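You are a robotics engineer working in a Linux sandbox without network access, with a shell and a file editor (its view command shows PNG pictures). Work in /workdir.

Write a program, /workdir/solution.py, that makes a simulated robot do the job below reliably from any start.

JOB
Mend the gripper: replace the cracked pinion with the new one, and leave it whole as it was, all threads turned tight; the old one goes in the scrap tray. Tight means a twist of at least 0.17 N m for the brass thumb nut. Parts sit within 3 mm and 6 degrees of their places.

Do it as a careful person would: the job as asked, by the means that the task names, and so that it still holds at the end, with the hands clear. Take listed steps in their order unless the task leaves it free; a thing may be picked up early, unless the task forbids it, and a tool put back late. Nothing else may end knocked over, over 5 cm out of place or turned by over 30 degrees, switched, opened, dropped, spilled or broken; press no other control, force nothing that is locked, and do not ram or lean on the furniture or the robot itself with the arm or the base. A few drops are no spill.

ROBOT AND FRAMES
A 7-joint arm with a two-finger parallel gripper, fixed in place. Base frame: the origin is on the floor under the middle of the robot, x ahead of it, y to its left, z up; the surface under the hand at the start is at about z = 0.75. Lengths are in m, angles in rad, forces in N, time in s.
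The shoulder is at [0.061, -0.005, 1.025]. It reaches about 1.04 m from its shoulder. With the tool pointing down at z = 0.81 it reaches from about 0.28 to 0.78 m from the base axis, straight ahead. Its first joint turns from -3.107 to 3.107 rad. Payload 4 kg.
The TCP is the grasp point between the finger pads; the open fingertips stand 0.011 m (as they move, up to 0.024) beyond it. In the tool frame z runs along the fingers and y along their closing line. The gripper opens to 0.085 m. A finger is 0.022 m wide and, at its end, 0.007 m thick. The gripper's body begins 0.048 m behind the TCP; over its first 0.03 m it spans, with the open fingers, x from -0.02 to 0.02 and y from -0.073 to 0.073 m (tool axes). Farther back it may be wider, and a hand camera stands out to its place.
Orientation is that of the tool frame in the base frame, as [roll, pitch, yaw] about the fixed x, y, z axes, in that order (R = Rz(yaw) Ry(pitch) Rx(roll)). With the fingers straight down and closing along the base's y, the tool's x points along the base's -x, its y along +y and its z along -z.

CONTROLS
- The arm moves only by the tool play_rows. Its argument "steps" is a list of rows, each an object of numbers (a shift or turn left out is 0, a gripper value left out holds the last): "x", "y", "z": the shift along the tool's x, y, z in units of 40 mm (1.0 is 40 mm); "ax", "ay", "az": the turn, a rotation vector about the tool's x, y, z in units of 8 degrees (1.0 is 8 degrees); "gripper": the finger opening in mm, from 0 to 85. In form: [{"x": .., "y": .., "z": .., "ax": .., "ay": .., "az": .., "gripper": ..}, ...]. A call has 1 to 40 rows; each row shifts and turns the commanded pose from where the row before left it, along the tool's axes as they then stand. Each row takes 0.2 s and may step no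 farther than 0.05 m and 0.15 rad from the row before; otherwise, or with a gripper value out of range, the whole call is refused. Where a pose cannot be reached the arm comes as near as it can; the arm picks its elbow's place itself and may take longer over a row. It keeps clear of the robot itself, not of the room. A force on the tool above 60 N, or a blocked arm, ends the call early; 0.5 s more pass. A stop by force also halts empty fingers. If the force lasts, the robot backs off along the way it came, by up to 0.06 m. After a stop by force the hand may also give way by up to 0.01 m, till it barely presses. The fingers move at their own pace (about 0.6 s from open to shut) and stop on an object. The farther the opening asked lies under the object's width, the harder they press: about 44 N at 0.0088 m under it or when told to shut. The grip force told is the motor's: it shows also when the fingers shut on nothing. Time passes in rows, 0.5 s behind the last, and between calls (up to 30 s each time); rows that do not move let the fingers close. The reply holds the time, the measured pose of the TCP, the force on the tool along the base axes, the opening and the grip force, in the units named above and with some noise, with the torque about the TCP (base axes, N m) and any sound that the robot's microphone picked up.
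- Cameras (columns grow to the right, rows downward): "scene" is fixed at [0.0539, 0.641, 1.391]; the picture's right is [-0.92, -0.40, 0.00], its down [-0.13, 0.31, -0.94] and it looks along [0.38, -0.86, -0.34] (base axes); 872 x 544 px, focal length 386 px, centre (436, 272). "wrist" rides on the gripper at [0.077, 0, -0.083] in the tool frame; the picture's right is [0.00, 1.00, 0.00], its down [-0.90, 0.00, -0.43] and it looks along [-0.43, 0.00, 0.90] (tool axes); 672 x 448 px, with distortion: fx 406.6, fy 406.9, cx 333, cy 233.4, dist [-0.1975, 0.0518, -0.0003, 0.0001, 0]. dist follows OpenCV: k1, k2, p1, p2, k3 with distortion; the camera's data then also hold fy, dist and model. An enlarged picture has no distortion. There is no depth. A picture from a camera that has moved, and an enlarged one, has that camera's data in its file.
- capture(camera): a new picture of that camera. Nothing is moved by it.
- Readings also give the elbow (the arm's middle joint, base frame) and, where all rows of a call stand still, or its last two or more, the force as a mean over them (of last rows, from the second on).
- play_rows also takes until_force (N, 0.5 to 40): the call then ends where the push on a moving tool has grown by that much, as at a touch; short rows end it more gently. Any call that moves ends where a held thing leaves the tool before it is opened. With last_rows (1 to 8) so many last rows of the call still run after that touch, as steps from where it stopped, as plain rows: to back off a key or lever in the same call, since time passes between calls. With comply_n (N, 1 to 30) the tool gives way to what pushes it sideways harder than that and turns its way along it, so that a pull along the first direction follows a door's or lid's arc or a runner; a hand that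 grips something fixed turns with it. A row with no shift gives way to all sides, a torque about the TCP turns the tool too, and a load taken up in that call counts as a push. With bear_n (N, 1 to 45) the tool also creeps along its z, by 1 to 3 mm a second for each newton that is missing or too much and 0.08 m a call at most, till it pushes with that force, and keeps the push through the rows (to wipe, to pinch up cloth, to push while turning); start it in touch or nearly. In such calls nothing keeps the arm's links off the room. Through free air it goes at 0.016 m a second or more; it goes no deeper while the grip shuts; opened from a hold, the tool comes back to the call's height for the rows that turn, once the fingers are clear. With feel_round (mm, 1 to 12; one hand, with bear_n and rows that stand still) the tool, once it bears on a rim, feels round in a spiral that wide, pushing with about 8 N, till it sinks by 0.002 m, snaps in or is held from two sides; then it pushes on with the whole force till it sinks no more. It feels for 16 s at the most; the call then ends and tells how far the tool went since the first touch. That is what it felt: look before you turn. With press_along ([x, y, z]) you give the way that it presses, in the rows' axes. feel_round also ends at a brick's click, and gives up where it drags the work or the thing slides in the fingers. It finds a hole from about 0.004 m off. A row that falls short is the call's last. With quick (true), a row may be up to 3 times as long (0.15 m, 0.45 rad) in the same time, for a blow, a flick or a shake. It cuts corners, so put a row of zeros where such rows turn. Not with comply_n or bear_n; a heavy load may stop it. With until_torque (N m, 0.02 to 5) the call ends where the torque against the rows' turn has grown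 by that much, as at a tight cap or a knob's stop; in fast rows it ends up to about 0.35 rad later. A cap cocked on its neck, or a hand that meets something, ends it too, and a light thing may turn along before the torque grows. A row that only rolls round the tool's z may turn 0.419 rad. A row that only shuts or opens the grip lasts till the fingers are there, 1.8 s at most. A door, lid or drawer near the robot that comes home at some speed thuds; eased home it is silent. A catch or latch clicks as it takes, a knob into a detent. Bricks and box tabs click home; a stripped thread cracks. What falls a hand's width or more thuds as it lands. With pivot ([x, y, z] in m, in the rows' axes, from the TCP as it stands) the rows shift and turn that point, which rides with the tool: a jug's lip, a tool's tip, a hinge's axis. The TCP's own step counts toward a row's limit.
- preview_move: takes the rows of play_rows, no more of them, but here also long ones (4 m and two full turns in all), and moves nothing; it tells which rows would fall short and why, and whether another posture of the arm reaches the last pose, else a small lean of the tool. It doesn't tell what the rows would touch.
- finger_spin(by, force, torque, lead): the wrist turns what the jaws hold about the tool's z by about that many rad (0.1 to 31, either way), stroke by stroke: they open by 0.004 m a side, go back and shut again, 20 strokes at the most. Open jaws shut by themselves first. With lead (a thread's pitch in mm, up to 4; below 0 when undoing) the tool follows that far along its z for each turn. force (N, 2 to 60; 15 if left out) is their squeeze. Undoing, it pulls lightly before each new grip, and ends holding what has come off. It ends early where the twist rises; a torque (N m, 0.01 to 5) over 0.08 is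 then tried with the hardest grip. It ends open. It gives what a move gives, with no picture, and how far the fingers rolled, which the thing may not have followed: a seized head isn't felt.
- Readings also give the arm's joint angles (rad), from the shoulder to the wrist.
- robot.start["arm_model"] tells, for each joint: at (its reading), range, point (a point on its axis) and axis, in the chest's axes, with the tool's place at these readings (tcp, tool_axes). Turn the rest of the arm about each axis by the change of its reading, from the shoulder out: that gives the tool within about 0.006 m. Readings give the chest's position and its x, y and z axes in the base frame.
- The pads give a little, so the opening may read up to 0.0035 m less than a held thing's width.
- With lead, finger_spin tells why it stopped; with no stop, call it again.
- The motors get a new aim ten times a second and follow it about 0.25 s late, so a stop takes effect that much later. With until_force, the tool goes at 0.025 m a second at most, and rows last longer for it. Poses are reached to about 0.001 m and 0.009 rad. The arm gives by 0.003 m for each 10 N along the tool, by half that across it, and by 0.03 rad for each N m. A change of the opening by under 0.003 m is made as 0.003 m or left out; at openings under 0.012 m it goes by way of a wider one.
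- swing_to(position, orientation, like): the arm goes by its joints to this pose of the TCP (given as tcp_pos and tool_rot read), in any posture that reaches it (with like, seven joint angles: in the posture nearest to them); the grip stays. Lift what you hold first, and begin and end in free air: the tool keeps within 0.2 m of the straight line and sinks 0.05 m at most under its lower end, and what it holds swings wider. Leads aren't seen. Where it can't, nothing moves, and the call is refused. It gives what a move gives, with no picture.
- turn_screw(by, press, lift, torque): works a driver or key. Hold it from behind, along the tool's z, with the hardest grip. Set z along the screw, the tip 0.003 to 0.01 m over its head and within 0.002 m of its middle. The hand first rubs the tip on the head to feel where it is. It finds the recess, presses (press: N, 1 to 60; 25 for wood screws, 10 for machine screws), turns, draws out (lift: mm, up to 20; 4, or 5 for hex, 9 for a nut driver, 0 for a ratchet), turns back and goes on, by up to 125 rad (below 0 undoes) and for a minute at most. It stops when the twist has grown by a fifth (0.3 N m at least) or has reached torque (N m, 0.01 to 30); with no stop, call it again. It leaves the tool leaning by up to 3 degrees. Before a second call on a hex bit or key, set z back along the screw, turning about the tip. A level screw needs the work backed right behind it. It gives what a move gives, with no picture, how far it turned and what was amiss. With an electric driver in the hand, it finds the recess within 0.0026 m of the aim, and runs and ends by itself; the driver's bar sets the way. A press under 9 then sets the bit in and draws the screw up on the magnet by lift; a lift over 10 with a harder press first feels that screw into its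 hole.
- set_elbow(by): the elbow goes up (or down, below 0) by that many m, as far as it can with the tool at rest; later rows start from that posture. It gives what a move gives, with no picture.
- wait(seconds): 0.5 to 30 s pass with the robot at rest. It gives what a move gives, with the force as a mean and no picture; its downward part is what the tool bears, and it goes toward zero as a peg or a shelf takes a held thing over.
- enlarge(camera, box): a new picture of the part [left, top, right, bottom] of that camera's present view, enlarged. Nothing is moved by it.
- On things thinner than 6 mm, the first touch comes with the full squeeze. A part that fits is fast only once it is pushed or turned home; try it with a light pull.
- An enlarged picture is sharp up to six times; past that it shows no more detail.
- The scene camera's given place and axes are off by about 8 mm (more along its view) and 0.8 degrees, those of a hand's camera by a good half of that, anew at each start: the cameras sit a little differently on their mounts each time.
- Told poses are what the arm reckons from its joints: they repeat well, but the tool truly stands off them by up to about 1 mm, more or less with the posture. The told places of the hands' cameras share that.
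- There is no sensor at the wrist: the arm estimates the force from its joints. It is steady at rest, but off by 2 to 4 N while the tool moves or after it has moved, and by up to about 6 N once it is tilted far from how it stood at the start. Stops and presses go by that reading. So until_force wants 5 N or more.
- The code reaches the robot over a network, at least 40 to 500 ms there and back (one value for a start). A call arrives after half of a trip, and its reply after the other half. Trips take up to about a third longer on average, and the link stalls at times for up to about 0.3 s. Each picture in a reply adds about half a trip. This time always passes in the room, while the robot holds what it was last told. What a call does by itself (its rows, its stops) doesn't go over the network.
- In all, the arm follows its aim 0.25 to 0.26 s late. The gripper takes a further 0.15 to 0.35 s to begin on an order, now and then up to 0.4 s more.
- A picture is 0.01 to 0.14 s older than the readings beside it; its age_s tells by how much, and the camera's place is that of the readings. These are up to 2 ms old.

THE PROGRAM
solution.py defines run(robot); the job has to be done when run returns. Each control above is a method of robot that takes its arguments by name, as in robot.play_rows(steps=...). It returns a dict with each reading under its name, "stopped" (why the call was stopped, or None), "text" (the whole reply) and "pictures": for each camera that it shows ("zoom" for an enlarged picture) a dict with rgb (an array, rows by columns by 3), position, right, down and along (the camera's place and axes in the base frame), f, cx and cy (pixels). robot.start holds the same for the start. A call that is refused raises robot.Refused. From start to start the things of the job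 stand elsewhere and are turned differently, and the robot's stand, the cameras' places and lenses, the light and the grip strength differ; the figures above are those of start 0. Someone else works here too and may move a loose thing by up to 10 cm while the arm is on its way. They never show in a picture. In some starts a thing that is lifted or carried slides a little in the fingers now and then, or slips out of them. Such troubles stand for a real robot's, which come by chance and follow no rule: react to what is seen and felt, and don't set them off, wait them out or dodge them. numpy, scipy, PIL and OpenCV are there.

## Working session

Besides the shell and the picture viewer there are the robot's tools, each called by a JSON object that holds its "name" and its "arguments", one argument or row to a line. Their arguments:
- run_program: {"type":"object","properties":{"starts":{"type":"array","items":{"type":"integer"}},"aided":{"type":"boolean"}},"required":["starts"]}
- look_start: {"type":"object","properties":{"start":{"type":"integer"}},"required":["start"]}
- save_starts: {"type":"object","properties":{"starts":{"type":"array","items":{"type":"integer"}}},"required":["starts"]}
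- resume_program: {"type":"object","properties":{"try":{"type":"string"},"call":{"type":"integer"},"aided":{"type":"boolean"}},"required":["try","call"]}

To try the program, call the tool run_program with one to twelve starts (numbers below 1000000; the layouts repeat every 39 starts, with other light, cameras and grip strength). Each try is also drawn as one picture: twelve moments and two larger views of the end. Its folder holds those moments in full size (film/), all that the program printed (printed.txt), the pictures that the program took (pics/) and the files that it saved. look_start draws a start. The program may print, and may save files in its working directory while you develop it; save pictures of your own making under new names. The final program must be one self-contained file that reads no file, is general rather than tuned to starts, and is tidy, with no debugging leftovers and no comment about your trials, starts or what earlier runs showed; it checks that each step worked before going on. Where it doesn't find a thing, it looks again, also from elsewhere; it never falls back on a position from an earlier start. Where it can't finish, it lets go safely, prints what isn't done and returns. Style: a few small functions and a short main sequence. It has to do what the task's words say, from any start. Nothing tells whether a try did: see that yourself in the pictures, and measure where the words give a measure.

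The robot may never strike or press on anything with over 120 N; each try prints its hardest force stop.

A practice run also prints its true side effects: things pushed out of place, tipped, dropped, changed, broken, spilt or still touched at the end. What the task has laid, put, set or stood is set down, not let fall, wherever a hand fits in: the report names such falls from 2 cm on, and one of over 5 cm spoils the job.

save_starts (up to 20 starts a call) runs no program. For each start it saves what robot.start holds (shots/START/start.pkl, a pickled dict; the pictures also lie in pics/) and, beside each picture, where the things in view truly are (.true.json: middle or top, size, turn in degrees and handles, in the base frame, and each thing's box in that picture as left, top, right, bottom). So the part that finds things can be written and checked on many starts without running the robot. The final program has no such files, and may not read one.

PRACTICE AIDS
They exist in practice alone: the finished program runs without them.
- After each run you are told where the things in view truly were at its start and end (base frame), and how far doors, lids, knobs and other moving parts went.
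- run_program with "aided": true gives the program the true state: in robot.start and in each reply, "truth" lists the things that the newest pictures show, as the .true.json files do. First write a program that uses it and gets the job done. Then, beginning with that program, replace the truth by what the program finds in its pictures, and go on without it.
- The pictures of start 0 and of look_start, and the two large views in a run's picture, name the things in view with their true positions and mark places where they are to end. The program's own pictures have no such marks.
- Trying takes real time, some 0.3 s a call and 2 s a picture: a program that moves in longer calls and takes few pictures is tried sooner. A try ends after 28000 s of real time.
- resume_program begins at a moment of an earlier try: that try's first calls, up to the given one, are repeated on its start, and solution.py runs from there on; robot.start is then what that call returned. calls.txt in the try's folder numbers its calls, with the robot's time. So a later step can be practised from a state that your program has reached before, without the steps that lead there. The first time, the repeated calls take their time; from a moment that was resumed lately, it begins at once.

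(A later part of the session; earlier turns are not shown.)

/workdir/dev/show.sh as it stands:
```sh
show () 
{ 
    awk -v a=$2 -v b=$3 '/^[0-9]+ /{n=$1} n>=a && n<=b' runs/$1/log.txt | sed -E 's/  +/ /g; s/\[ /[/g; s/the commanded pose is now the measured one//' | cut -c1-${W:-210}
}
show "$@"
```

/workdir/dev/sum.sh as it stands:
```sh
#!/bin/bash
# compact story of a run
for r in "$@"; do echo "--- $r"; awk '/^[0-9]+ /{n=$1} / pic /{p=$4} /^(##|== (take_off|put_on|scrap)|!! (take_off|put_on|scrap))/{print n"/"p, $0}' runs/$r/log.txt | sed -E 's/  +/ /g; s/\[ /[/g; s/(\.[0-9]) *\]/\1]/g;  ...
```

{"name": "run_program", "arguments": {
  "starts": [14,21,23,24,25],
  "aided": true
}}

```text
start 14: the program ran to its end; ended at 1821 s after 668 calls; force stops 0; side effects: gripper nut0 is still touched; picture: runs/023_start14/film.png
truly, at the start (base frame, m): new pinion middle [0.449, -0.419, 0.761], turned 161.0 degrees; gripper cover middle [0.576, -0.421, 0.834], turned -135.0 degrees; gripper finger middle [0.55, -0.447, 0.861], turned -135.0 degrees; brass thumb nut middle [0.633, -0.364, 0.832], turned -135.0 degrees; gripper finger middle [0.602, -0.395, 0.861], turned 45.0 degrees; brass thumb nut middle [0.52, -0.477, 0.832], turned -135.0 degrees; scrap tray top [0.401, -0.544, 0.754], turned -32.0 degrees
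truly, at the end (base frame, m): jaw rack middle [0.564, -0.42, 0.823], turned -135.0 degrees; jaw rack middle [0.588, -0.421, 0.823], turned 45.0 degrees; gripper cover middle [0.577, -0.42, 0.834], turned -135.0 degrees; gripper finger middle [0.487, -0.331, 0.785], turned -135.0 degrees; brass thumb nut middle [0.643, -0.357, 1.038], turned -141.0 degrees; gripper finger middle [0.566, -0.271, 0.785], turned 46.0 degrees; brass thumb nut middle [0.52, -0.477, 0.832], turned -148.0 degrees; cracked pinion middle [0.403, -0.543, 0.765], turned 12.0 degrees; scrap tray top [0.401, -0.544, 0.754], turned -32.0 degrees; leaflet middle [0.764, -0.653, 0.883], turned -137.0 degrees; scrap tray middle [0.401, -0.544, 0.763], turned -32.0 degrees
The gripper is not mended: row 1 steps farther than a row can; nothing moved.

start 21: the program ran to its end; ended at 1427 s after 553 calls; force stops 0; side effects: none; picture: runs/023_start21/film.png
truly, at the start (base frame, m): new pinion middle [0.475, -0.439, 0.761], turned -162.0 degrees; gripper cover middle [0.576, -0.35, 0.834], turned -135.0 degrees; gripper finger middle [0.55, -0.376, 0.861], turned -135.0 degrees; brass thumb nut middle [0.633, -0.293, 0.832], turned -135.0 degrees; gripper finger middle [0.602, -0.324, 0.861], turned 45.0 degrees; brass thumb nut middle [0.52, -0.407, 0.832], turned -135.0 degrees; scrap tray top [0.398, -0.259, 0.754], turned -37.0 degrees; scrap tray middle [0.398, -0.259, 0.763], turned -37.0 degrees
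truly, at the end (base frame, m): jaw rack middle [0.564, -0.35, 0.823], turned -135.0 degrees; jaw rack middle [0.589, -0.35, 0.823], turned 45.0 degrees; new pinion middle [0.48, -0.433, 0.761], turned -160.0 degrees; brass bush middle [0.628, -0.325, 0.818], turned -45.0 degrees; gripper cover middle [0.517, -0.09, 0.765], turned -135.0 degrees; gripper finger middle [0.397, -0.399, 0.785], turned -135.0 degrees; brass thumb nut middle [0.637, -0.17, 0.757], turned 59.0 degrees; gripper finger middle [0.546, -0.211, 0.785], turned 45.0 degrees; brass thumb nut middle [0.426, -0.511, 0.757], turned -157.0 degrees; cracked pinion middle [0.576, -0.35, 0.82], turned -136.0 degrees; scrap tray top [0.398, -0.259, 0.754], turned -37.0 degrees; scrap tray middle [0.398, -0.259, 0.763], turned -37.0 degrees; leaflet middle [0.716, -0.586, 0.883], turned -143.0 degrees
The gripper is not mended: the hand cannot get at the bush.

start 23: the program ran to its end; ended at 171 s after 100 calls; force stops 0; side effects: none; picture: runs/023_start23/film.png
truly, at the start (base frame, m): new pinion middle [0.401, -0.391, 0.761], turned 114.0 degrees; gripper cover middle [0.612, -0.385, 0.834], turned -135.0 degrees; gripper finger middle [0.585, -0.412, 0.861], turned -135.0 degrees; brass thumb nut middle [0.668, -0.329, 0.832], turned -135.0 degrees; gripper finger middle [0.638, -0.359, 0.861], turned 45.0 degrees; brass thumb nut middle [0.555, -0.442, 0.832], turned -135.0 degrees; scrap tray top [0.46, -0.613, 0.754], turned -100.0 degrees
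truly, at the end (base frame, m): jaw rack middle [0.599, -0.385, 0.823], turned -135.0 degrees; new pinion middle [0.401, -0.391, 0.761], turned 114.0 degrees; gripper cover middle [0.612, -0.385, 0.834], turned -135.0 degrees; gripper finger middle [0.618, -0.53, 0.762], turned 3.0 degrees; brass thumb nut middle [0.668, -0.329, 0.832], turned -135.0 degrees; gripper finger middle [0.638, -0.359, 0.861], turned 45.0 degrees; brass thumb nut middle [0.555, -0.442, 0.832], turned -135.0 degrees; scrap tray top [0.46, -0.613, 0.754], turned -100.0 degrees; scrap tray middle [0.46, -0.613, 0.763], turned -100.0 degrees; leaflet middle [0.806, -0.516, 0.883], turned -131.0 degrees
The gripper is not mended: the hand cannot get at the finger.

start 24: the program ran to its end; ended at 1445 s after 627 calls; force stops 0; side effects: none; picture: runs/023_start24/film.png
truly, at the start (base frame, m): new pinion middle [0.342, -0.499, 0.761], turned -23.0 degrees; gripper cover middle [0.576, -0.421, 0.834], turned -135.0 degrees; gripper finger middle [0.55, -0.447, 0.861], turned -135.0 degrees; brass thumb nut middle [0.633, -0.364, 0.832], turned -135.0 degrees; gripper finger middle [0.602, -0.395, 0.861], turned 45.0 degrees; brass thumb nut middle [0.52, -0.477, 0.832], turned -135.0 degrees; scrap tray top [0.367, -0.677, 0.754], turned -101.0 degrees; scrap tray middle [0.367, -0.677, 0.763], turned -101.0 degrees
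truly, at the end (base frame, m): jaw rack middle [0.564, -0.421, 0.823], turned -135.0 degrees; jaw rack middle [0.589, -0.422, 0.823], turned 45.0 degrees; new pinion middle [0.577, -0.421, 0.82], turned -17.0 degrees; brass bush middle [0.579, -0.354, 0.764], turned -104.0 degrees; gripper cover middle [0.416, -0.251, 0.765], turned -135.0 degrees; gripper finger middle [0.438, -0.391, 0.785], turned -135.0 degrees; brass thumb nut middle [0.676, -0.281, 0.757], turned -65.0 degrees; gripper finger middle [0.667, -0.192, 0.785], turned 45.0 degrees; brass thumb nut middle [0.456, -0.542, 0.757], turned 53.0 degrees; cracked pinion middle [0.37, -0.678, 0.765], turned -133.0 degrees; scrap tray top [0.367, -0.677, 0.754], turned -101.0 degrees
The gripper is not mended: the hand cannot get at the bush.

start 25: the program ran to its end; ended at 714 s after 363 calls; force stops 0; side effects: none; picture: runs/023_start25/film.png
truly, at the start (base frame, m): new pinion middle [0.508, -0.269, 0.761], turned 50.0 degrees; gripper cover middle [0.541, -0.385, 0.834], turned -135.0 degrees; gripper finger middle [0.515, -0.412, 0.861], turned -135.0 degrees; brass thumb nut middle [0.597, -0.329, 0.832], turned -135.0 degrees; gripper finger middle [0.567, -0.359, 0.861], turned 45.0 degrees; brass thumb nut middle [0.484, -0.442, 0.832], turned -135.0 degrees; scrap tray top [0.365, -0.485, 0.754], turned 145.0 degrees
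truly, at the end (base frame, m): jaw rack middle [0.528, -0.385, 0.823], turned -135.0 degrees; jaw rack middle [0.553, -0.386, 0.823], turned 45.0 degrees; new pinion middle [0.508, -0.269, 0.761], turned 50.0 degrees; brass bush middle [0.553, -0.365, 0.823], turned 86.0 degrees; gripper cover middle [0.441, -0.176, 0.765], turned -134.0 degrees; gripper finger middle [0.421, -0.325, 0.785], turned -135.0 degrees; brass thumb nut middle [0.711, -0.195, 0.757], turned 52.0 degrees; gripper finger middle [0.631, -0.236, 0.785], turned 45.0 degrees; brass thumb nut middle [0.301, -0.355, 0.757], turned 62.0 degrees; cracked pinion middle [0.541, -0.386, 0.82], turned -136.0 degrees; scrap tray top [0.365, -0.485, 0.754], turned 145.0 degrees
The gripper is not mended: the hand cannot get at the bush.
```

```bash
cd /workdir; for s in 14 21 23 24 25; do echo "--- $s drops $(grep -c DROP runs/023_start$s/log.txt)"; N=400 dev/sum.sh 023_start$s | grep -v "== " | grep -v "slipped" | grep -vE "DROP|tilt 0 got 0|^---" | uniq -f3 | sed 's/## //; s/examine //'; done; W=200 dev/show.sh 023_start14 655 668 | tail -22
```

```text
--- 14 drops 5
188/38 thumb nut False 0.46 at [-68.1 80.7] true [-118.5 113.1 7. ] tilt 180
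200/42 thumb nut True 0.95 at [-117.4 114.5] true [-118.5 113.1 7. ] tilt 180 got 0 err [0.5 0.6 0.6]
224/45 !! take_off thumb nut does not stand where it was put
245/50 thumb nut True 0.93 at [-107.5 199.5] true [-107.2 196.5 12. ] tilt 90 got 90 err [-1.4 -0.5 -0.2]
665/108 !! take_off Refused row 1 steps farther than a row can; nothing moved
--- 21 drops 4
265/52 thumb nut True 0.93 at [-178.9 42.9] true [-182.2 40.9 12. ] tilt 90 got 90 err [0.7 1.8 0.2]
285/54 !! take_off thumb nut does not stand where it was put
301/59 thumb nut True 0.92 at [-238.8 0.9] true [-240.9 0.7 12. ] tilt 90 got 90 err [1.1 2.3 -0.8]
321/61 !! take_off thumb nut does not stand where it was put
341/66 thumb nut True 0.92 at [-255.2 92.1] true [-256.4 91.2 12. ] tilt 90 got 90 err [-0.9 0.2 -0.5]
380/72 thumb nut True 0.93 at [-265.7 -12.5] true [-266.4 -12.1 7. ] tilt 180 got 0 err [0.4 0.8 0.6]
408/75 !! take_off thumb nut does not stand where it was put
424/80 thumb nut True 0.94 at [-165.3 179.3] true [-168.7 176. 12. ] tilt 90 got 89 err [1.3 2.4 0.1]
549/101 bush True 0.88 at [54.7 -19.1] true [53.2 -19.2 68. ] tilt 90 got 93 err [0.4 1.7 -1.4]
552/102 !! take_off Stuck the hand cannot get at the bush
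--- 23 drops 1
96/33 finger True 0.8 at [-98.2 -108.6] true [-98.9 -106.5 12. ] tilt 95 got 94 err [1.5 1. 1.7]
99/34 !! take_off Stuck the hand cannot get at the finger
--- 24 drops 6
125/38 finger True 0.9 at [91.6 226.2] true [94.8 221.2 12. ] tilt 95 got 95 err [-0.6 -0.3 2.6]
626/114 !! take_off Stuck the hand cannot get at the bush
--- 25 drops 4
359/69 bush True 0.76 at [23.8 5.3] true [22.3 5.7 73. ] tilt 77 got 103 err [0.4 1.1 0.6]
362/70 !! take_off Stuck the hand cannot get at the bush
655 play g0 t 1795.1 [633.3 -364.6 851.5] e [0.2 -0.2 -2.3] [-2. 8. 1681.] F [-6.1 -2.9 0.1] op 23.7 34 q [0.1 3.1] ['out of reach, approached as far as the arm can: row 2 (row 2: joint 5, 7 at its en
656 play g0 t 1796.5 [633.4 -364.6 851.5] e [0.3 -0.2 -2.8] [4. 15. 1686.] F [-6. -4.3 0. ] op 23.7 34 q [0.1 3.1] ['out of reach, approached as far as the arm can: row 2 (row 2: joint 5, 7 at its end
657 play g0 t 1797.8 [633.4 -364.6 851.5] e [0.3 -0.2 -3.3] [7. 15. 1681.] F [-5.4 -5.9 -0.4] op 23.7 33 q [0.1 3.1] ['out of reach, approached as far as the arm can: row 2 (row 2: joint 5, 7 at its e
658 play g0 t 1799.2 [633.4 -364.6 851.5] e [0.3 -0.2 -3.8] [8. 16. 1684.] F [-7.4 -6.1 -0.5] op 23.7 34 q [0.1 3.1] ['out of reach, approached as far as the arm can: row 2 (row 2: joint 5, 7 at its e
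659 play g0 t 1800.5 [633.5 -364.6 851.4] e [0.4 -0.2 -4.4] [10. 21. 1684.] F [-9.4 -5.8 -0.5] op 23.7 34 q [0.1 3.1] ['out of reach, approached as far as the arm can: row 2 (row 2: joint 5, 7 at its 
660 play g0 t 1801.9 [633.5 -364.6 851.4] e [0.4 -0.2 -4.9] [11. 22. 1686.] F [-9.2 -5.7 -0.3] op 23.7 34 q [0.1 3.1] ['out of reach, approached as far as the arm can: row 2 (row 2: joint 5, 7 at its 
661 play g0 t 1803.3 [633.5 -364.6 851.4] e [0.4 -0.2 -5.4] [13. 22. 1686.] F [-10.2 -6. 0. ] op 23.7 34 q [0.1 3.1] ['out of reach, approached as far as the arm can: row 2 (row 2: joint 5, 7 at its e
662 play g0 t 1804.7 [633.5 -364.5 851.4] e [0.4 -0.1 -5.9] [9. 31. 1688.] F [-10.3 -7.9 0.3] op 23.7 33 q [0.1 3.1] ['out of reach, approached as far as the arm can: row 2 (row 2: joint 5, 7 at its e
663 play g0 t 1806.0 [633.6 -364.5 851.4] e [0.5 -0.1 -6.4] [9. 32. 1686.] F [-11.6 -7.8 0.2] op 23.7 34 q [0.1 3.1] ['out of reach, approached as far as the arm can: row 2 (row 2: joint 5, 7 at its e
664 play g0 t 1807.2 [633.6 -364.5 851.3] e [0.5 -0.1 -7. ] [9. 32. 1686.] F [-11.7 -7.9 0.5] op 23.7 34 q [0.1 3.1] 
665 play 5 10 t 1810.0 [643.1 -355.1 859.4] e [10. 9.3 -4.9] [6. 26. 1697.] F [0.9 -0.2 -0.3] op 23.7 33 q [0.1 3.1] 
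!! pick Refused row 1 steps farther than a row can; nothing moved
!! take_off Refused row 1 steps farther than a row can; nothing moved
!! put_on Refused row 1 steps farther than a row can; nothing moved
== park
666 play 2 t 1812.7 [641.5 -356.2 866.6] e [3.4 3.6 -28.7] [9. 26. 1696.] F [0.3 -1.2 1.1] op 23.7 34 q [0.1 3.1] 
!! park Mishap the arm was held up
667 play 9 20 t 1821.2 [642.5 -355.8 1051.3] e [1. 0.4 1. ] [1. 7. 1.] F [-0.5 0.7 0.4] op 23.7 34 q [0.2 3.1] 
```

```bash
cd /workdir && W=190 dev/show.sh 023_start14 640 654; N=400 dev/sum.sh 023_start24 | tail -7;  W=190 dev/show.sh 023_start24 618 626
```

```text
640 play 40 t 1772.3 [631.8 -362.2 898.5] e [-1.2 2.4 3.5] [-3. 6. -109.] F [0.5 -0.9 1. ] op 39.2 0 q [0.6 1.4] 
641 play 1 t 1773.6 [633.4 -364.7 895.3] e [0.4 -0.1 0.3] [0. -3. -1.] F [0.1 -0.6 2. ] op 39.2 0 q [0.5 1.5] 
642 play 2 t 1775.0 [632.7 -364.9 881.6] e [-0.3 -0.3 0. ] [0. -3. -1.] F [0.3 -0.5 1.6] op 39.2 0 q [0.5 1.5] 
643 enlarge pic 108 [237.0, 231.0, 405.0, 343.0]
 match nut score 0.46 [636.5 -360.7 824. ] -163.5 moved [3.1 3. ] span 5 grain 0.10 err [3.2 2.7 -5.7] 0.0
644 play 2 t 1777.0 [632.5 -364.3 874.1] e [-0.5 0. 0.2] [0. -3. -1.] F [0.7 -0.3 1.9] op 39.2 0 q [0.5 1.5] 
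645 play 2 t 1778.3 [633.2 -363.9 873. ] e [0.2 0.4 -0.9] [2. -1. -1.] F [-0.3 -0.7 1.1] op 39.2 0 q [0.5 1.5] 
646 play 2 t 1779.8 [632.3 -364.6 874.4] e [-0.7 -0.3 0.5] [0. -3. -3.] F [0.3 -0.7 0.9] op 39.2 0 q [0.5 1.5] 
647 play 2 t 1781.1 [633.1 -364.8 873.1] e [0.1 -0.5 -0.8] [2. -1. -3.] F [0.4 0.2 1.4] op 39.2 0 q [0.5 1.5] 
648 play 6 10 t 1783.3 [633.1 -364.5 851.7] e [0.1 -0.2 -0. ] [-2. 4. 4.] F [0.3 -0.3 1.7] op 39.2 0 q [0.5 1.5] 
649 play 2 t 1784.7 [633.1 -364.5 851.9] e [0.1 -0.2 0.2] [-3. 2. 4.] F [0.2 -0.3 0.9] op 39.2 0 q [0.5 1.5] 
650 play g0 t 1786.4 [632.9 -364.3 851.9] e [-0.2 0.1 0.1] [-1. 3. 3.] F [-0.5 0.3 0.9] op 23.9 34 q [0.5 1.5] 
651 play g0 t 1789.6 [633.2 -364.7 851.5] e [0.1 -0.3 -0.3] [-1. 6. 1675.] F [-1.3 -2.2 -0.4] op 23.7 34 q [0.1 3.1] ['out of reach, approached as far as the arm can: row 6 (row 6: joint 5, 
652 play g0 t 1791.0 [633.3 -364.6 851.5] e [0.2 -0.2 -0.8] [-2. 8. 1677.] F [-3.2 -2.6 -0.3] op 23.7 34 q [0.1 3.1] ['out of reach, approached as far as the arm can: row 2 (row 2: joint 5, 
653 play g0 t 1792.3 [633.3 -364.6 851.5] e [0.2 -0.2 -1.3] [-2. 8. 1675.] F [-4.7 -2.7 -0.3] op 23.7 34 q [0.1 3.1] ['out of reach, approached as far as the arm can: row 2 (row 2: joint 5, 
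654 play g0 t 1793.7 [633.3 -364.6 851.5] e [0.2 -0.2 -1.8] [-2. 8. 1679.] F [-5.9 -2.7 -0.2] op 23.7 34 q [0.1 3.1] ['out of reach, approached as far as the arm can: row 2 (row 2: joint 5, 
575/107 ## examine bush True 0.92 at [50. 47.2] true [49. 45.1 14. ] tilt 0 got 0 err [-0.2 0.5 2. ]
575/107 == put_on bush
575/107 == take_off bush
578/108 == take_off finger
602/111 == take_off finger
626/114 !! take_off Stuck the hand cannot get at the bush
626/114 !! put_on Stuck the hand cannot get at the bush
618 play g0 t 1414.5 [597.1 -251.5 776.9] e [0.1 -0.2 -0.2] [-1. -1. 4.] F [-2.1 -2.7 -1.7] op 26.1 40 q [0.1 -1.9] 
== park
619 play 8 t 1417.0 [596. -250.8 938. ] e [-1. 0.5 0.3] [1. 1. 4.] F [-2.2 -2.7 -2.2] op 26.1 40 q [0.1 -1.9] 
620 play 5 t 1418.7 [666.1 -191.2 937.7] e [-0.1 0.2 -0. ] [-0. 3. 4.] F [-1.8 -2.8 -2. ] op 26.1 40 q [0.1 -2. ] 
621 play 5 t 1420.7 [666.7 -191.3 847.6] e [0.5 0.1 0.7] [-0. -0. 4.] F [-2.5 -1.4 -2.5] op 26.1 40 q [0.1 -2. ] 
622 play 14 8 t 1424.2 [666.9 -191.1 783.3] e [0.7 0.3 0.4] [1. 1. 4.] F [-2.8 -2. -0.7] op 26.1 40 q [0.1 -2. ] 
623 play 7 7 t 1426.6 [666.8 -191.9 777. ] e [0.6 -0.5 8.1] [-0. -0. 4.] F [-1.6 -2.3 -1.5] op 26.1 41 q [0.1 -2. ] ["stopped in row 7: the force on the tool changed by as much as was asked;
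624 play g41 t 1428.0 [666.7 -191.9 777. ] e [0.2 -0.2 0. ] [-0. -0. 3.] F [-1.7 -2.2 -2.1] op 41.3 0 q [0.1 -2. ] 
625 play 10 t 1430.7 [665.9 -191.5 861.8] e [-0.8 0.4 -0.2] [0. 0. -5.] F [-1.2 -1.7 -2.5] op 41.3 0 q [0.1 -2. ] 
626 enlarge pic 114 [168.0, 137.0, 505.0, 361.0]
 truth gripper finger [667. -192. 750.] 45.0 tilt 0
 match finger score 0.73 [667.5 -190.9 750. ] -133.8 moved [1.3 -0.4] span 5 grain 0.26 err [0. 0.7 0.3] 1.2
!! pick Stuck the hand cannot get at the bush
!! take_off Stuck the hand cannot get at the bush
!! put_on Stuck the hand cannot get at the bush
```

```bash
cd /workdir; wc -l dev/core.py; sed -n 1,360p dev/core.py
```

```text
1028 dev/core.py
"""Mend the gripper on the bench: take it apart, swap the cracked pinion for the new one, rebuild it.

The gripper under repair is called the unit; the robot's own gripper is the hand. Lengths are in
metres, except in the drawings of the parts, which are in millimetres.
"""
from contextlib import suppress
from itertools import combinations, islice, product

import cv2
import numpy as np
from scipy.optimize import least_squares, minimize
from scipy.spatial.transform import Rotation

MM = 0.001
UP = np.array([0., 0., 1.])
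QUARTERS = np.radians([0, 180, 90, 270])
TABLE = 0.75

SHOULDER = np.array([0.06, 0., 1.025])
REACH = 0.72                # from the shoulder to the wrist
WRIST = 0.3095              # from the wrist to the TCP
TIPS = 0.0244               # from the TCP to the tips of the nearly shut fingers
PLAY = 0.015                # by which the hand opens wider than a part
CAMERA = np.array([0.0769, 0., -0.083])
CAMERA_TILT = 0.4442
CAMERA_AXES = Rotation.from_euler('zy', (np.pi / 2, -CAMERA_TILT)).as_matrix()


class Mishap(Exception):
    """A step went wrong and may be tried again."""


class Stuck(Exception):
    """The job cannot go on."""


# Geometry

def way(angle):
    return np.stack([np.cos(angle), np.sin(angle), np.zeros_like(angle)], -1)


def about_z(angle):
    return Rotation.from_euler('z', angle).as_matrix()


def wrap(angle, period=2 * np.pi):
    return (angle + period / 2) % period - period / 2 if period else 0.


def level(point, z):
    return np.array([point[0], point[1], z])


def apart(a, b):
    return np.linalg.norm((a - b)[..., :2], axis=-1)


def bearing(point):
    return np.arctan2(point[1] - SHOULDER[1], point[0] - SHOULDER[0])


def lattice(centre, cells, step):
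    ticks = np.arange(-cells, cells + 1) * step
    return centre + np.stack(np.meshgrid(ticks, ticks, 0), -1)[:, :, 0]


def within(points, centre, axes, half):
    """Which points lie in the box, or over the oblong, with this centre, axes and half size."""
    return (abs((points - centre) @ axes)[..., :len(half)] <= half).all(-1)


def depth(mask):
    """How many cells deep each cell lies inside the mask."""
    return cv2.distanceTransform(mask.astype(np.uint8), cv2.DIST_L2, 5)


def blobs(mask, grid, least, most):
    """The middles of the mask's patches that have between least and most cells."""
    _, labels, stats, _ = cv2.connectedComponentsWithStats(mask.astype(np.uint8))
    return [grid[labels == k].mean(0) for k, area in enumerate(stats[:, cv2.CC_STAT_AREA]) if k and least < area < most]


def cast(points, eye):
    """The points of the table that lie behind these, as seen from the eye."""
    return eye + (points - eye) * (eye[2] - TABLE) / np.maximum(eye[2] - points[..., 2:], 0.01)


def shadow(solids, grid, eye=1000 * UP, margin=0.):
    """The cells of a lattice on the table that convex solids hide from the eye."""
    mask, step = np.zeros(grid.shape[:2], np.uint8), grid[0, 1, 0] - grid[0, 0, 0]
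    for solid in solids:
        corners = (cast(solid, eye) - grid[0, 0])[:, :2] / step
        cv2.fillConvexPoly(mask, cv2.convexHull((16 * corners).astype(np.int32)), 1, shift=4)
    return depth(mask == 0) * step <= margin if margin else mask > 0


def facing(heading, tilt):
    """Axes of the tool pointing down; the camera looks towards the heading, and tilt raises it."""
    return Rotation.from_euler('yz', (np.pi + tilt, heading)).as_matrix()


def heading_of(axes):
    return np.arctan2(-axes[0, 1], axes[1, 1])


def in_reach(place, axes):
    return np.linalg.norm(place - WRIST * axes[:, 2] - SHOULDER) < REACH


def leaning(place, axes):
    """These tool axes, leant outwards as far as it takes to reach the place."""
    lean = Rotation.from_rotvec(0.01 * way(bearing(place) - np.pi / 2)).as_matrix()
    for _ in range(120):
        if in_reach(place, axes):
            break
        axes = lean @ axes
    return axes


# Drawings of the parts: level outlines, measured from the middle of the part's foot

def ring(radius, z, x=0):
    return (radius * way(np.linspace(0, 2 * np.pi, 61)) + (x, 0, z)) * MM


def oblong(back, front, half, z):
    return np.array([(back, half, z), (front, half, z), (front, -half, z), (back, -half, z), (back, half, z)]) * MM


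def teeth(z):
    flank = np.array([(11.2, -1.55, z), (14.2, -1.55, z), (17, -0.6, z)]) * MM
    tooth = np.vstack([flank, flank[::-1] * (1, -1, 1)])
    return np.vstack([tooth @ about_z(k * np.pi / 6).T for k in range(12)])


def prism(outline, height):
    return np.vstack([outline, outline + height * MM * UP])


def trace(outline):
    """Evenly spaced points of an outline, and its direction at each of them."""
    sides = np.diff(outline, axis=0)
    run = np.r_[0, np.cumsum(np.linalg.norm(sides, axis=1))]
    marks = np.arange(0.1 * MM, run[-1], 0.2 * MM)
    points = np.column_stack([np.interp(marks, run, column) for column in outline.T])
    return points, np.arctan2(sides[:, 1], sides[:, 0])[np.searchsorted(run, marks) - 1]


class Shape:
    """How a kind of part is built, how it looks and how it is gripped.

    solids are its convex pieces, the bulkiest first; face runs over a surface that has the named colour;
    the part looks the same after a turn by period; it is width wide at the height pinch.
    """

    def __init__(self, solids, outlines, face, colour, period=0., width=0, pinch=0):
        edges, slopes = zip(*map(trace, outlines))
        face = trace(face)[0]
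        self.points = np.vstack([*edges, face])
        self.weights = np.vstack([way(2 * slope) / len(slope) / len(slopes) for slope in slopes]
                                 + [np.tile(-0.4 * UP / len(face), (len(face), 1))])
        corners = np.vstack([*solids, self.points])
        self.half, self.height, self.radius = abs(corners[:, :2]).max(0), corners[:, 2].max(), apart(corners, 0).max()
        self.size = np.hypot(self.radius, self.height / 2)
        self.warm, self.yellowish = colour != 'grey', colour in ('brass', 'brown')
        self.solids, self.period, self.width, self.pinch = solids, period, width * MM, pinch * MM


GEAR = [prism(ring(15.5, 0), 10), prism(ring(8.5, 10), 12)], [ring(8, 22), ring(4.3, 22), *[teeth(10)] * 4], ring(7, 22)
OLD_PINION = Shape(*GEAR, 'brown', np.pi / 6, width=17, pinch=17)
NEW_PINION = Shape(*GEAR, 'grey', np.pi / 6, width=17, pinch=17)
BUSH = Shape([prism(ring(9, 0), 12)], [ring(8.55, 12), ring(5.1, 12)], ring(6.8, 12), 'brass', width=18, pinch=6.5)
NUT = Shape([prism(ring(12.2, 4), 11.2), prism(ring(6.5, 0), 4)],
            [ring(11.7, 15.2), ring(3.3, 15.2)], ring(7.5, 15.2), 'brass', width=24.4, pinch=8)
UPTURNED_NUT = Shape(NUT.solids, [ring(11.7, 11.2), ring(6.5, 15.2)], ring(9, 11.2), 'brass')
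COVER = Shape([prism(oblong(-96, 96, 35, 0), 5), prism(ring(16.4, 5), 25)],
              [*[oblong(-96, 96, 35, 5)] * 4, oblong(22.5, 55.5, 7.7, 5), oblong(-55.5, -22.5, 7.7, 5), ring(15.3, 30)],
              ring(10, 30), 'grey', np.pi, width=32.8, pinch=14)
FINGER = Shape([prism(oblong(-13, 13, 13, 0), 19), np.vstack([oblong(-12, 12, 11.5, 19), oblong(2, 12, 9.2, 70)]),
                prism(oblong(12, 14.8, 8.9, 44), 26)],
               [oblong(2, 12, 9.2, 70), oblong(12, 14.8, 8.9, 44)[1:3], oblong(-13, 13, 13, 19)],
               oblong(13, 14, 7, 70), 'orange', 2 * np.pi, width=26, pinch=8)
POST = Shape([prism(oblong(-5.5, 5.5, 5.5, 0), 13)], [oblong(-4.35, 4.35, 4.35, 13)], ring(2, 13), 'grey', np.pi / 2)
RIM = oblong(-54, 54, 41.5, 26)
TRAY = Shape([prism(oblong(-54, 54, 41.5, 0), 4), *[prism(np.vstack([RIM[k:k + 2], RIM[k:k + 2] * (0.93, 0.9, 1)]), -26) for k in range(4)]],
             [RIM], oblong(-44, 44, 32, 26), 'red', np.pi)
FRAME = Shape([prism(oblong(-96, 96, 35, 28), 41), prism(oblong(-60, 60, 35, 0), 28), prism(oblong(-60, 60, 50, 0), 10),
               *[prism(ring(5, 69, x), 22) for x in (-80, -38, 0, 38, 80)]], [oblong(-96, 96, 35, 69)], ring(30, 69), 'grey')


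class Part:
    """A thing: its pose as last seen, its seat on the unit, and its spot on the table meanwhile."""

    def __init__(self, name, shape, seat, yaw=0.):
        self.name, self.shape, self.seat, self.seat_yaw = name, shape, seat, yaw
        self.spot, self.lost, self.misses = None, False, 0
        self.stand(seat, yaw)

    @property
    def yaw(self):
        return heading_of(self.axes)

    @property
    def upright(self):
        return self.axes[2, 2] > 0.98

    def stand(self, place, yaw):
        self.place, self.axes = place, about_z(yaw)

    def seated(self, slack=0.01):
        return self.upright and np.linalg.norm(self.place - self.seat) < slack

    def heights(self):
        return np.vstack(solids_of([self]))[:, 2]

    def grip(self, heading):
        """The point where pads at this heading take the part, and its width there."""
        if self.axes[2, 2] > 0.7:
            return self.place + self.shape.pinch * self.axes[:, 2], self.shape.width
        bulk, across = boxes_of([self])[0][0], way(heading + np.pi / 2)
        extent = (np.vstack(solids_of([self])) - bulk) @ across
        return bulk + (extent.min() + extent.max()) / 2 * across, np.ptp(extent)


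def solids_of(parts):
    return [part.place + solid @ part.axes.T for part in parts for solid in part.shape.solids]


def boxes_of(parts):
    return [(part.place + part.axes @ (solid.min(0) + solid.max(0)) / 2, part.axes, np.ptp(solid, axis=0) / 2)
            for part in parts for solid in part.shape.solids]


# Seeing

def is_warm(rgb):
    return rgb[..., 0] > 1.3 * rgb[..., 2] + 3


def is_yellowish(rgb):
    return is_warm(rgb) & (rgb[..., 1] > 1.15 * rgb[..., 2] + 3) & (rgb[..., 1] > 0.58 * rgb[..., 0])


def is_table(rgb):
    blueness = np.log((rgb[..., 2] + 2) / (rgb[..., 0] + 2))
    blue = (blueness > 0.2) & (rgb[..., 2] > 45)
    return blue & (abs(blueness - np.median(blueness[blue])) < 0.17) if blue.any() else blue


class View:
    """A picture and its camera; mount is the shift and turn of the camera from its told pose."""

    def __init__(self, picture, mount):
        told = np.column_stack([picture[key] for key in ('right', 'down', 'along')])
        self.picture = picture
        self.eye = picture['position'] + told @ mount[:3]
        self.axes = told @ Rotation.from_rotvec(mount[3:]).as_matrix()

    def project(self, points):
        picture = self.picture
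        seen = (points - self.eye) @ self.axes
        flat = np.clip(seen[..., :2] / np.maximum(seen[..., 2:], MM), -3, 3)
        square = (flat ** 2).sum(-1, keepdims=True)
        k1, k2 = picture.get('dist', (0, 0))[:2]
        flat = flat * (1 + k1 * square + k2 * square ** 2)
        return flat * (picture['f'], picture.get('fy', picture['f'])) + (picture['cx'], picture['cy'])

    def grain(self, point):
        """The size of a pixel at this point."""
        return np.linalg.norm(point - self.eye) / self.picture['f']

    def colours(self, grid, blur=0.8):
        """The colours seen at a grid of points; black outside the picture."""
        rgb = cv2.GaussianBlur(self.picture['rgb'].astype(np.float32), (0, 0), blur)
        return cv2.remap(rgb, self.project(grid).astype(np.float32), None, cv2.INTER_LINEAR)

    def features(self, centre, cells, step, warm):
        """On a level lattice: the edge direction as a doubled angle, and where the colour is wrong."""
        plan = self.colours(lattice(centre, cells, step), max(0.7, 0.5 * step / self.grain(centre)))
        dx, dy = (cv2.Scharr(np.sqrt(plan + 10), -1, k, 1 - k) / 32 for k in (1, 0))
        xx, yy, xy = (dx * dx).mean(2), (dy * dy).mean(2), (dx * dy).mean(2)
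        power = xx + yy + 0.05 * np.sqrt(xx + yy) + 1e-9
        wrong = (is_warm(plan) != warm) & (plan[..., 0] < 235)
        shown = cv2.erode(plan.max(2), np.ones((9, 9)))[..., None] > 0
        return cv2.GaussianBlur(shown * np.dstack([(yy - xx) / power, -2 * xy / power, wrong]).astype(np.float32), (0, 0), 1)

    def votes(self, shape, centre, yaws, cells, step):
        """How well the shape fits at each yaw and lattice point, 1 at best."""
        votes = np.zeros((len(yaws), 2 * cells + 1, 2 * cells + 1))
        rim = int(shape.radius / step) + 4
        for height in np.unique(shape.points[:, 2]):
            features = self.features(centre + height * UP, cells + rim, step, shape.warm)
            layer = shape.points[:, 2] == height
            for vote, yaw in zip(votes, yaws):
                x, y, _ = np.rint(about_z(yaw) @ shape.points[layer].T / step).astype(int) + rim
                stencil = np.zeros((2 * rim + 1, 2 * rim + 1, 3), np.float32)
                np.add.at(stencil, (y, x), shape.weights[layer] @ about_z(2 * yaw).T)
                vote += cv2.matchTemplate(features, stencil, cv2.TM_CCORR)
        return votes

    def match(self, shape, place, yaw, span, swing=np.pi, allowed=None):
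        """The place, yaw and score of the best fit within span and swing, found from coarse to fine."""
        finest = max(self.grain(place), shape.radius / 250, 0.15 * MM)
        step = max(finest, min(shape.radius / 16, span / 8, 3 * MM))
        while True:
            cells, notch = int(np.ceil(span / step)), 1.5 * step / shape.radius
            turns = np.ceil(min(swing, shape.period / 2) / notch)
            yaws, grid = yaw + np.arange(-turns, turns + 1) * notch, lattice(place, cells, step)
            votes = self.votes(shape, place, yaws, cells, step)
            if allowed:
                votes[:, ~allowed(grid)] = -1
            turn, row, column = np.unravel_index(votes.argmax(), votes.shape)
            place, yaw = grid[row, column], yaws[turn]
            if step == finest:
                peak = np.maximum(votes[turn] - votes.max() + 0.08, 0) * (apart(grid, place) < 4 * step)
                return level(np.tensordot(peak, grid) / peak.sum(), place[2]), yaw, votes.max()
            span, swing, step = 4 * step, min(swing, 2 * notch), max(finest, step / 3)


def fit_pose(shape, start, floor, plans):
    """The middle, axes and score of the pose in which the shape best covers the evidence of several plans."""
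    total = sum((evidence > 0).sum() for _, _, evidence in plans) + 1

    def pose(x):
        return start + x[:3] * shape.size, Rotation.from_rotvec(x[3:]).as_matrix()

    def misfit(x):
        middle, axes = pose(x)
        solids = [middle + (solid - shape.height / 2 * UP) @ axes.T for solid in shape.solids]
        covered = sum(evidence[shadow(solids, grid, eye)].sum() for eye, grid, evidence in plans)
        afloat = abs(np.vstack(solids)[:, 2].min() - floor)
        return min(15 * afloat, 0.06) - covered / total

    guesses = [np.r_[0, 0, 0, turn] for turn in Rotation.create_group('O').as_rotvec()]
    for keep, stride in (6, 0.5), (2, 0.2), (1, 0.1):
        fits = [minimize(misfit, x, method='Nelder-Mead', options={
            'initial_simplex': x + stride * np.eye(7, 6), 'maxfev': 200}) for x in guesses]
        guesses = [fit.x for fit in sorted(fits, key=lambda fit: fit.fun)[:keep]]
    return *pose(guesses[0]), -misfit(guesses[0])


# Moving

class Hand:
    """The robot's tool and its camera. Places are in the frame of the camera's pictures."""

    def __init__(self, robot):
        self.robot, self.reply = robot, robot.start
        self.mount = np.zeros(6)
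        self.bias = np.zeros(3)     # the told TCP less the TCP that the pictures imply
        self.load = None
        self.hold, self.hold_axes, self.width, self.straight = np.zeros(3), np.eye(3), 0., False
        self.aim, self.axes, self.tilt = np.zeros(3), np.eye(3), 0.
        self.rebase()

    @property
    def place(self):
        return self.reply['tcp_pos'] - self.bias
```

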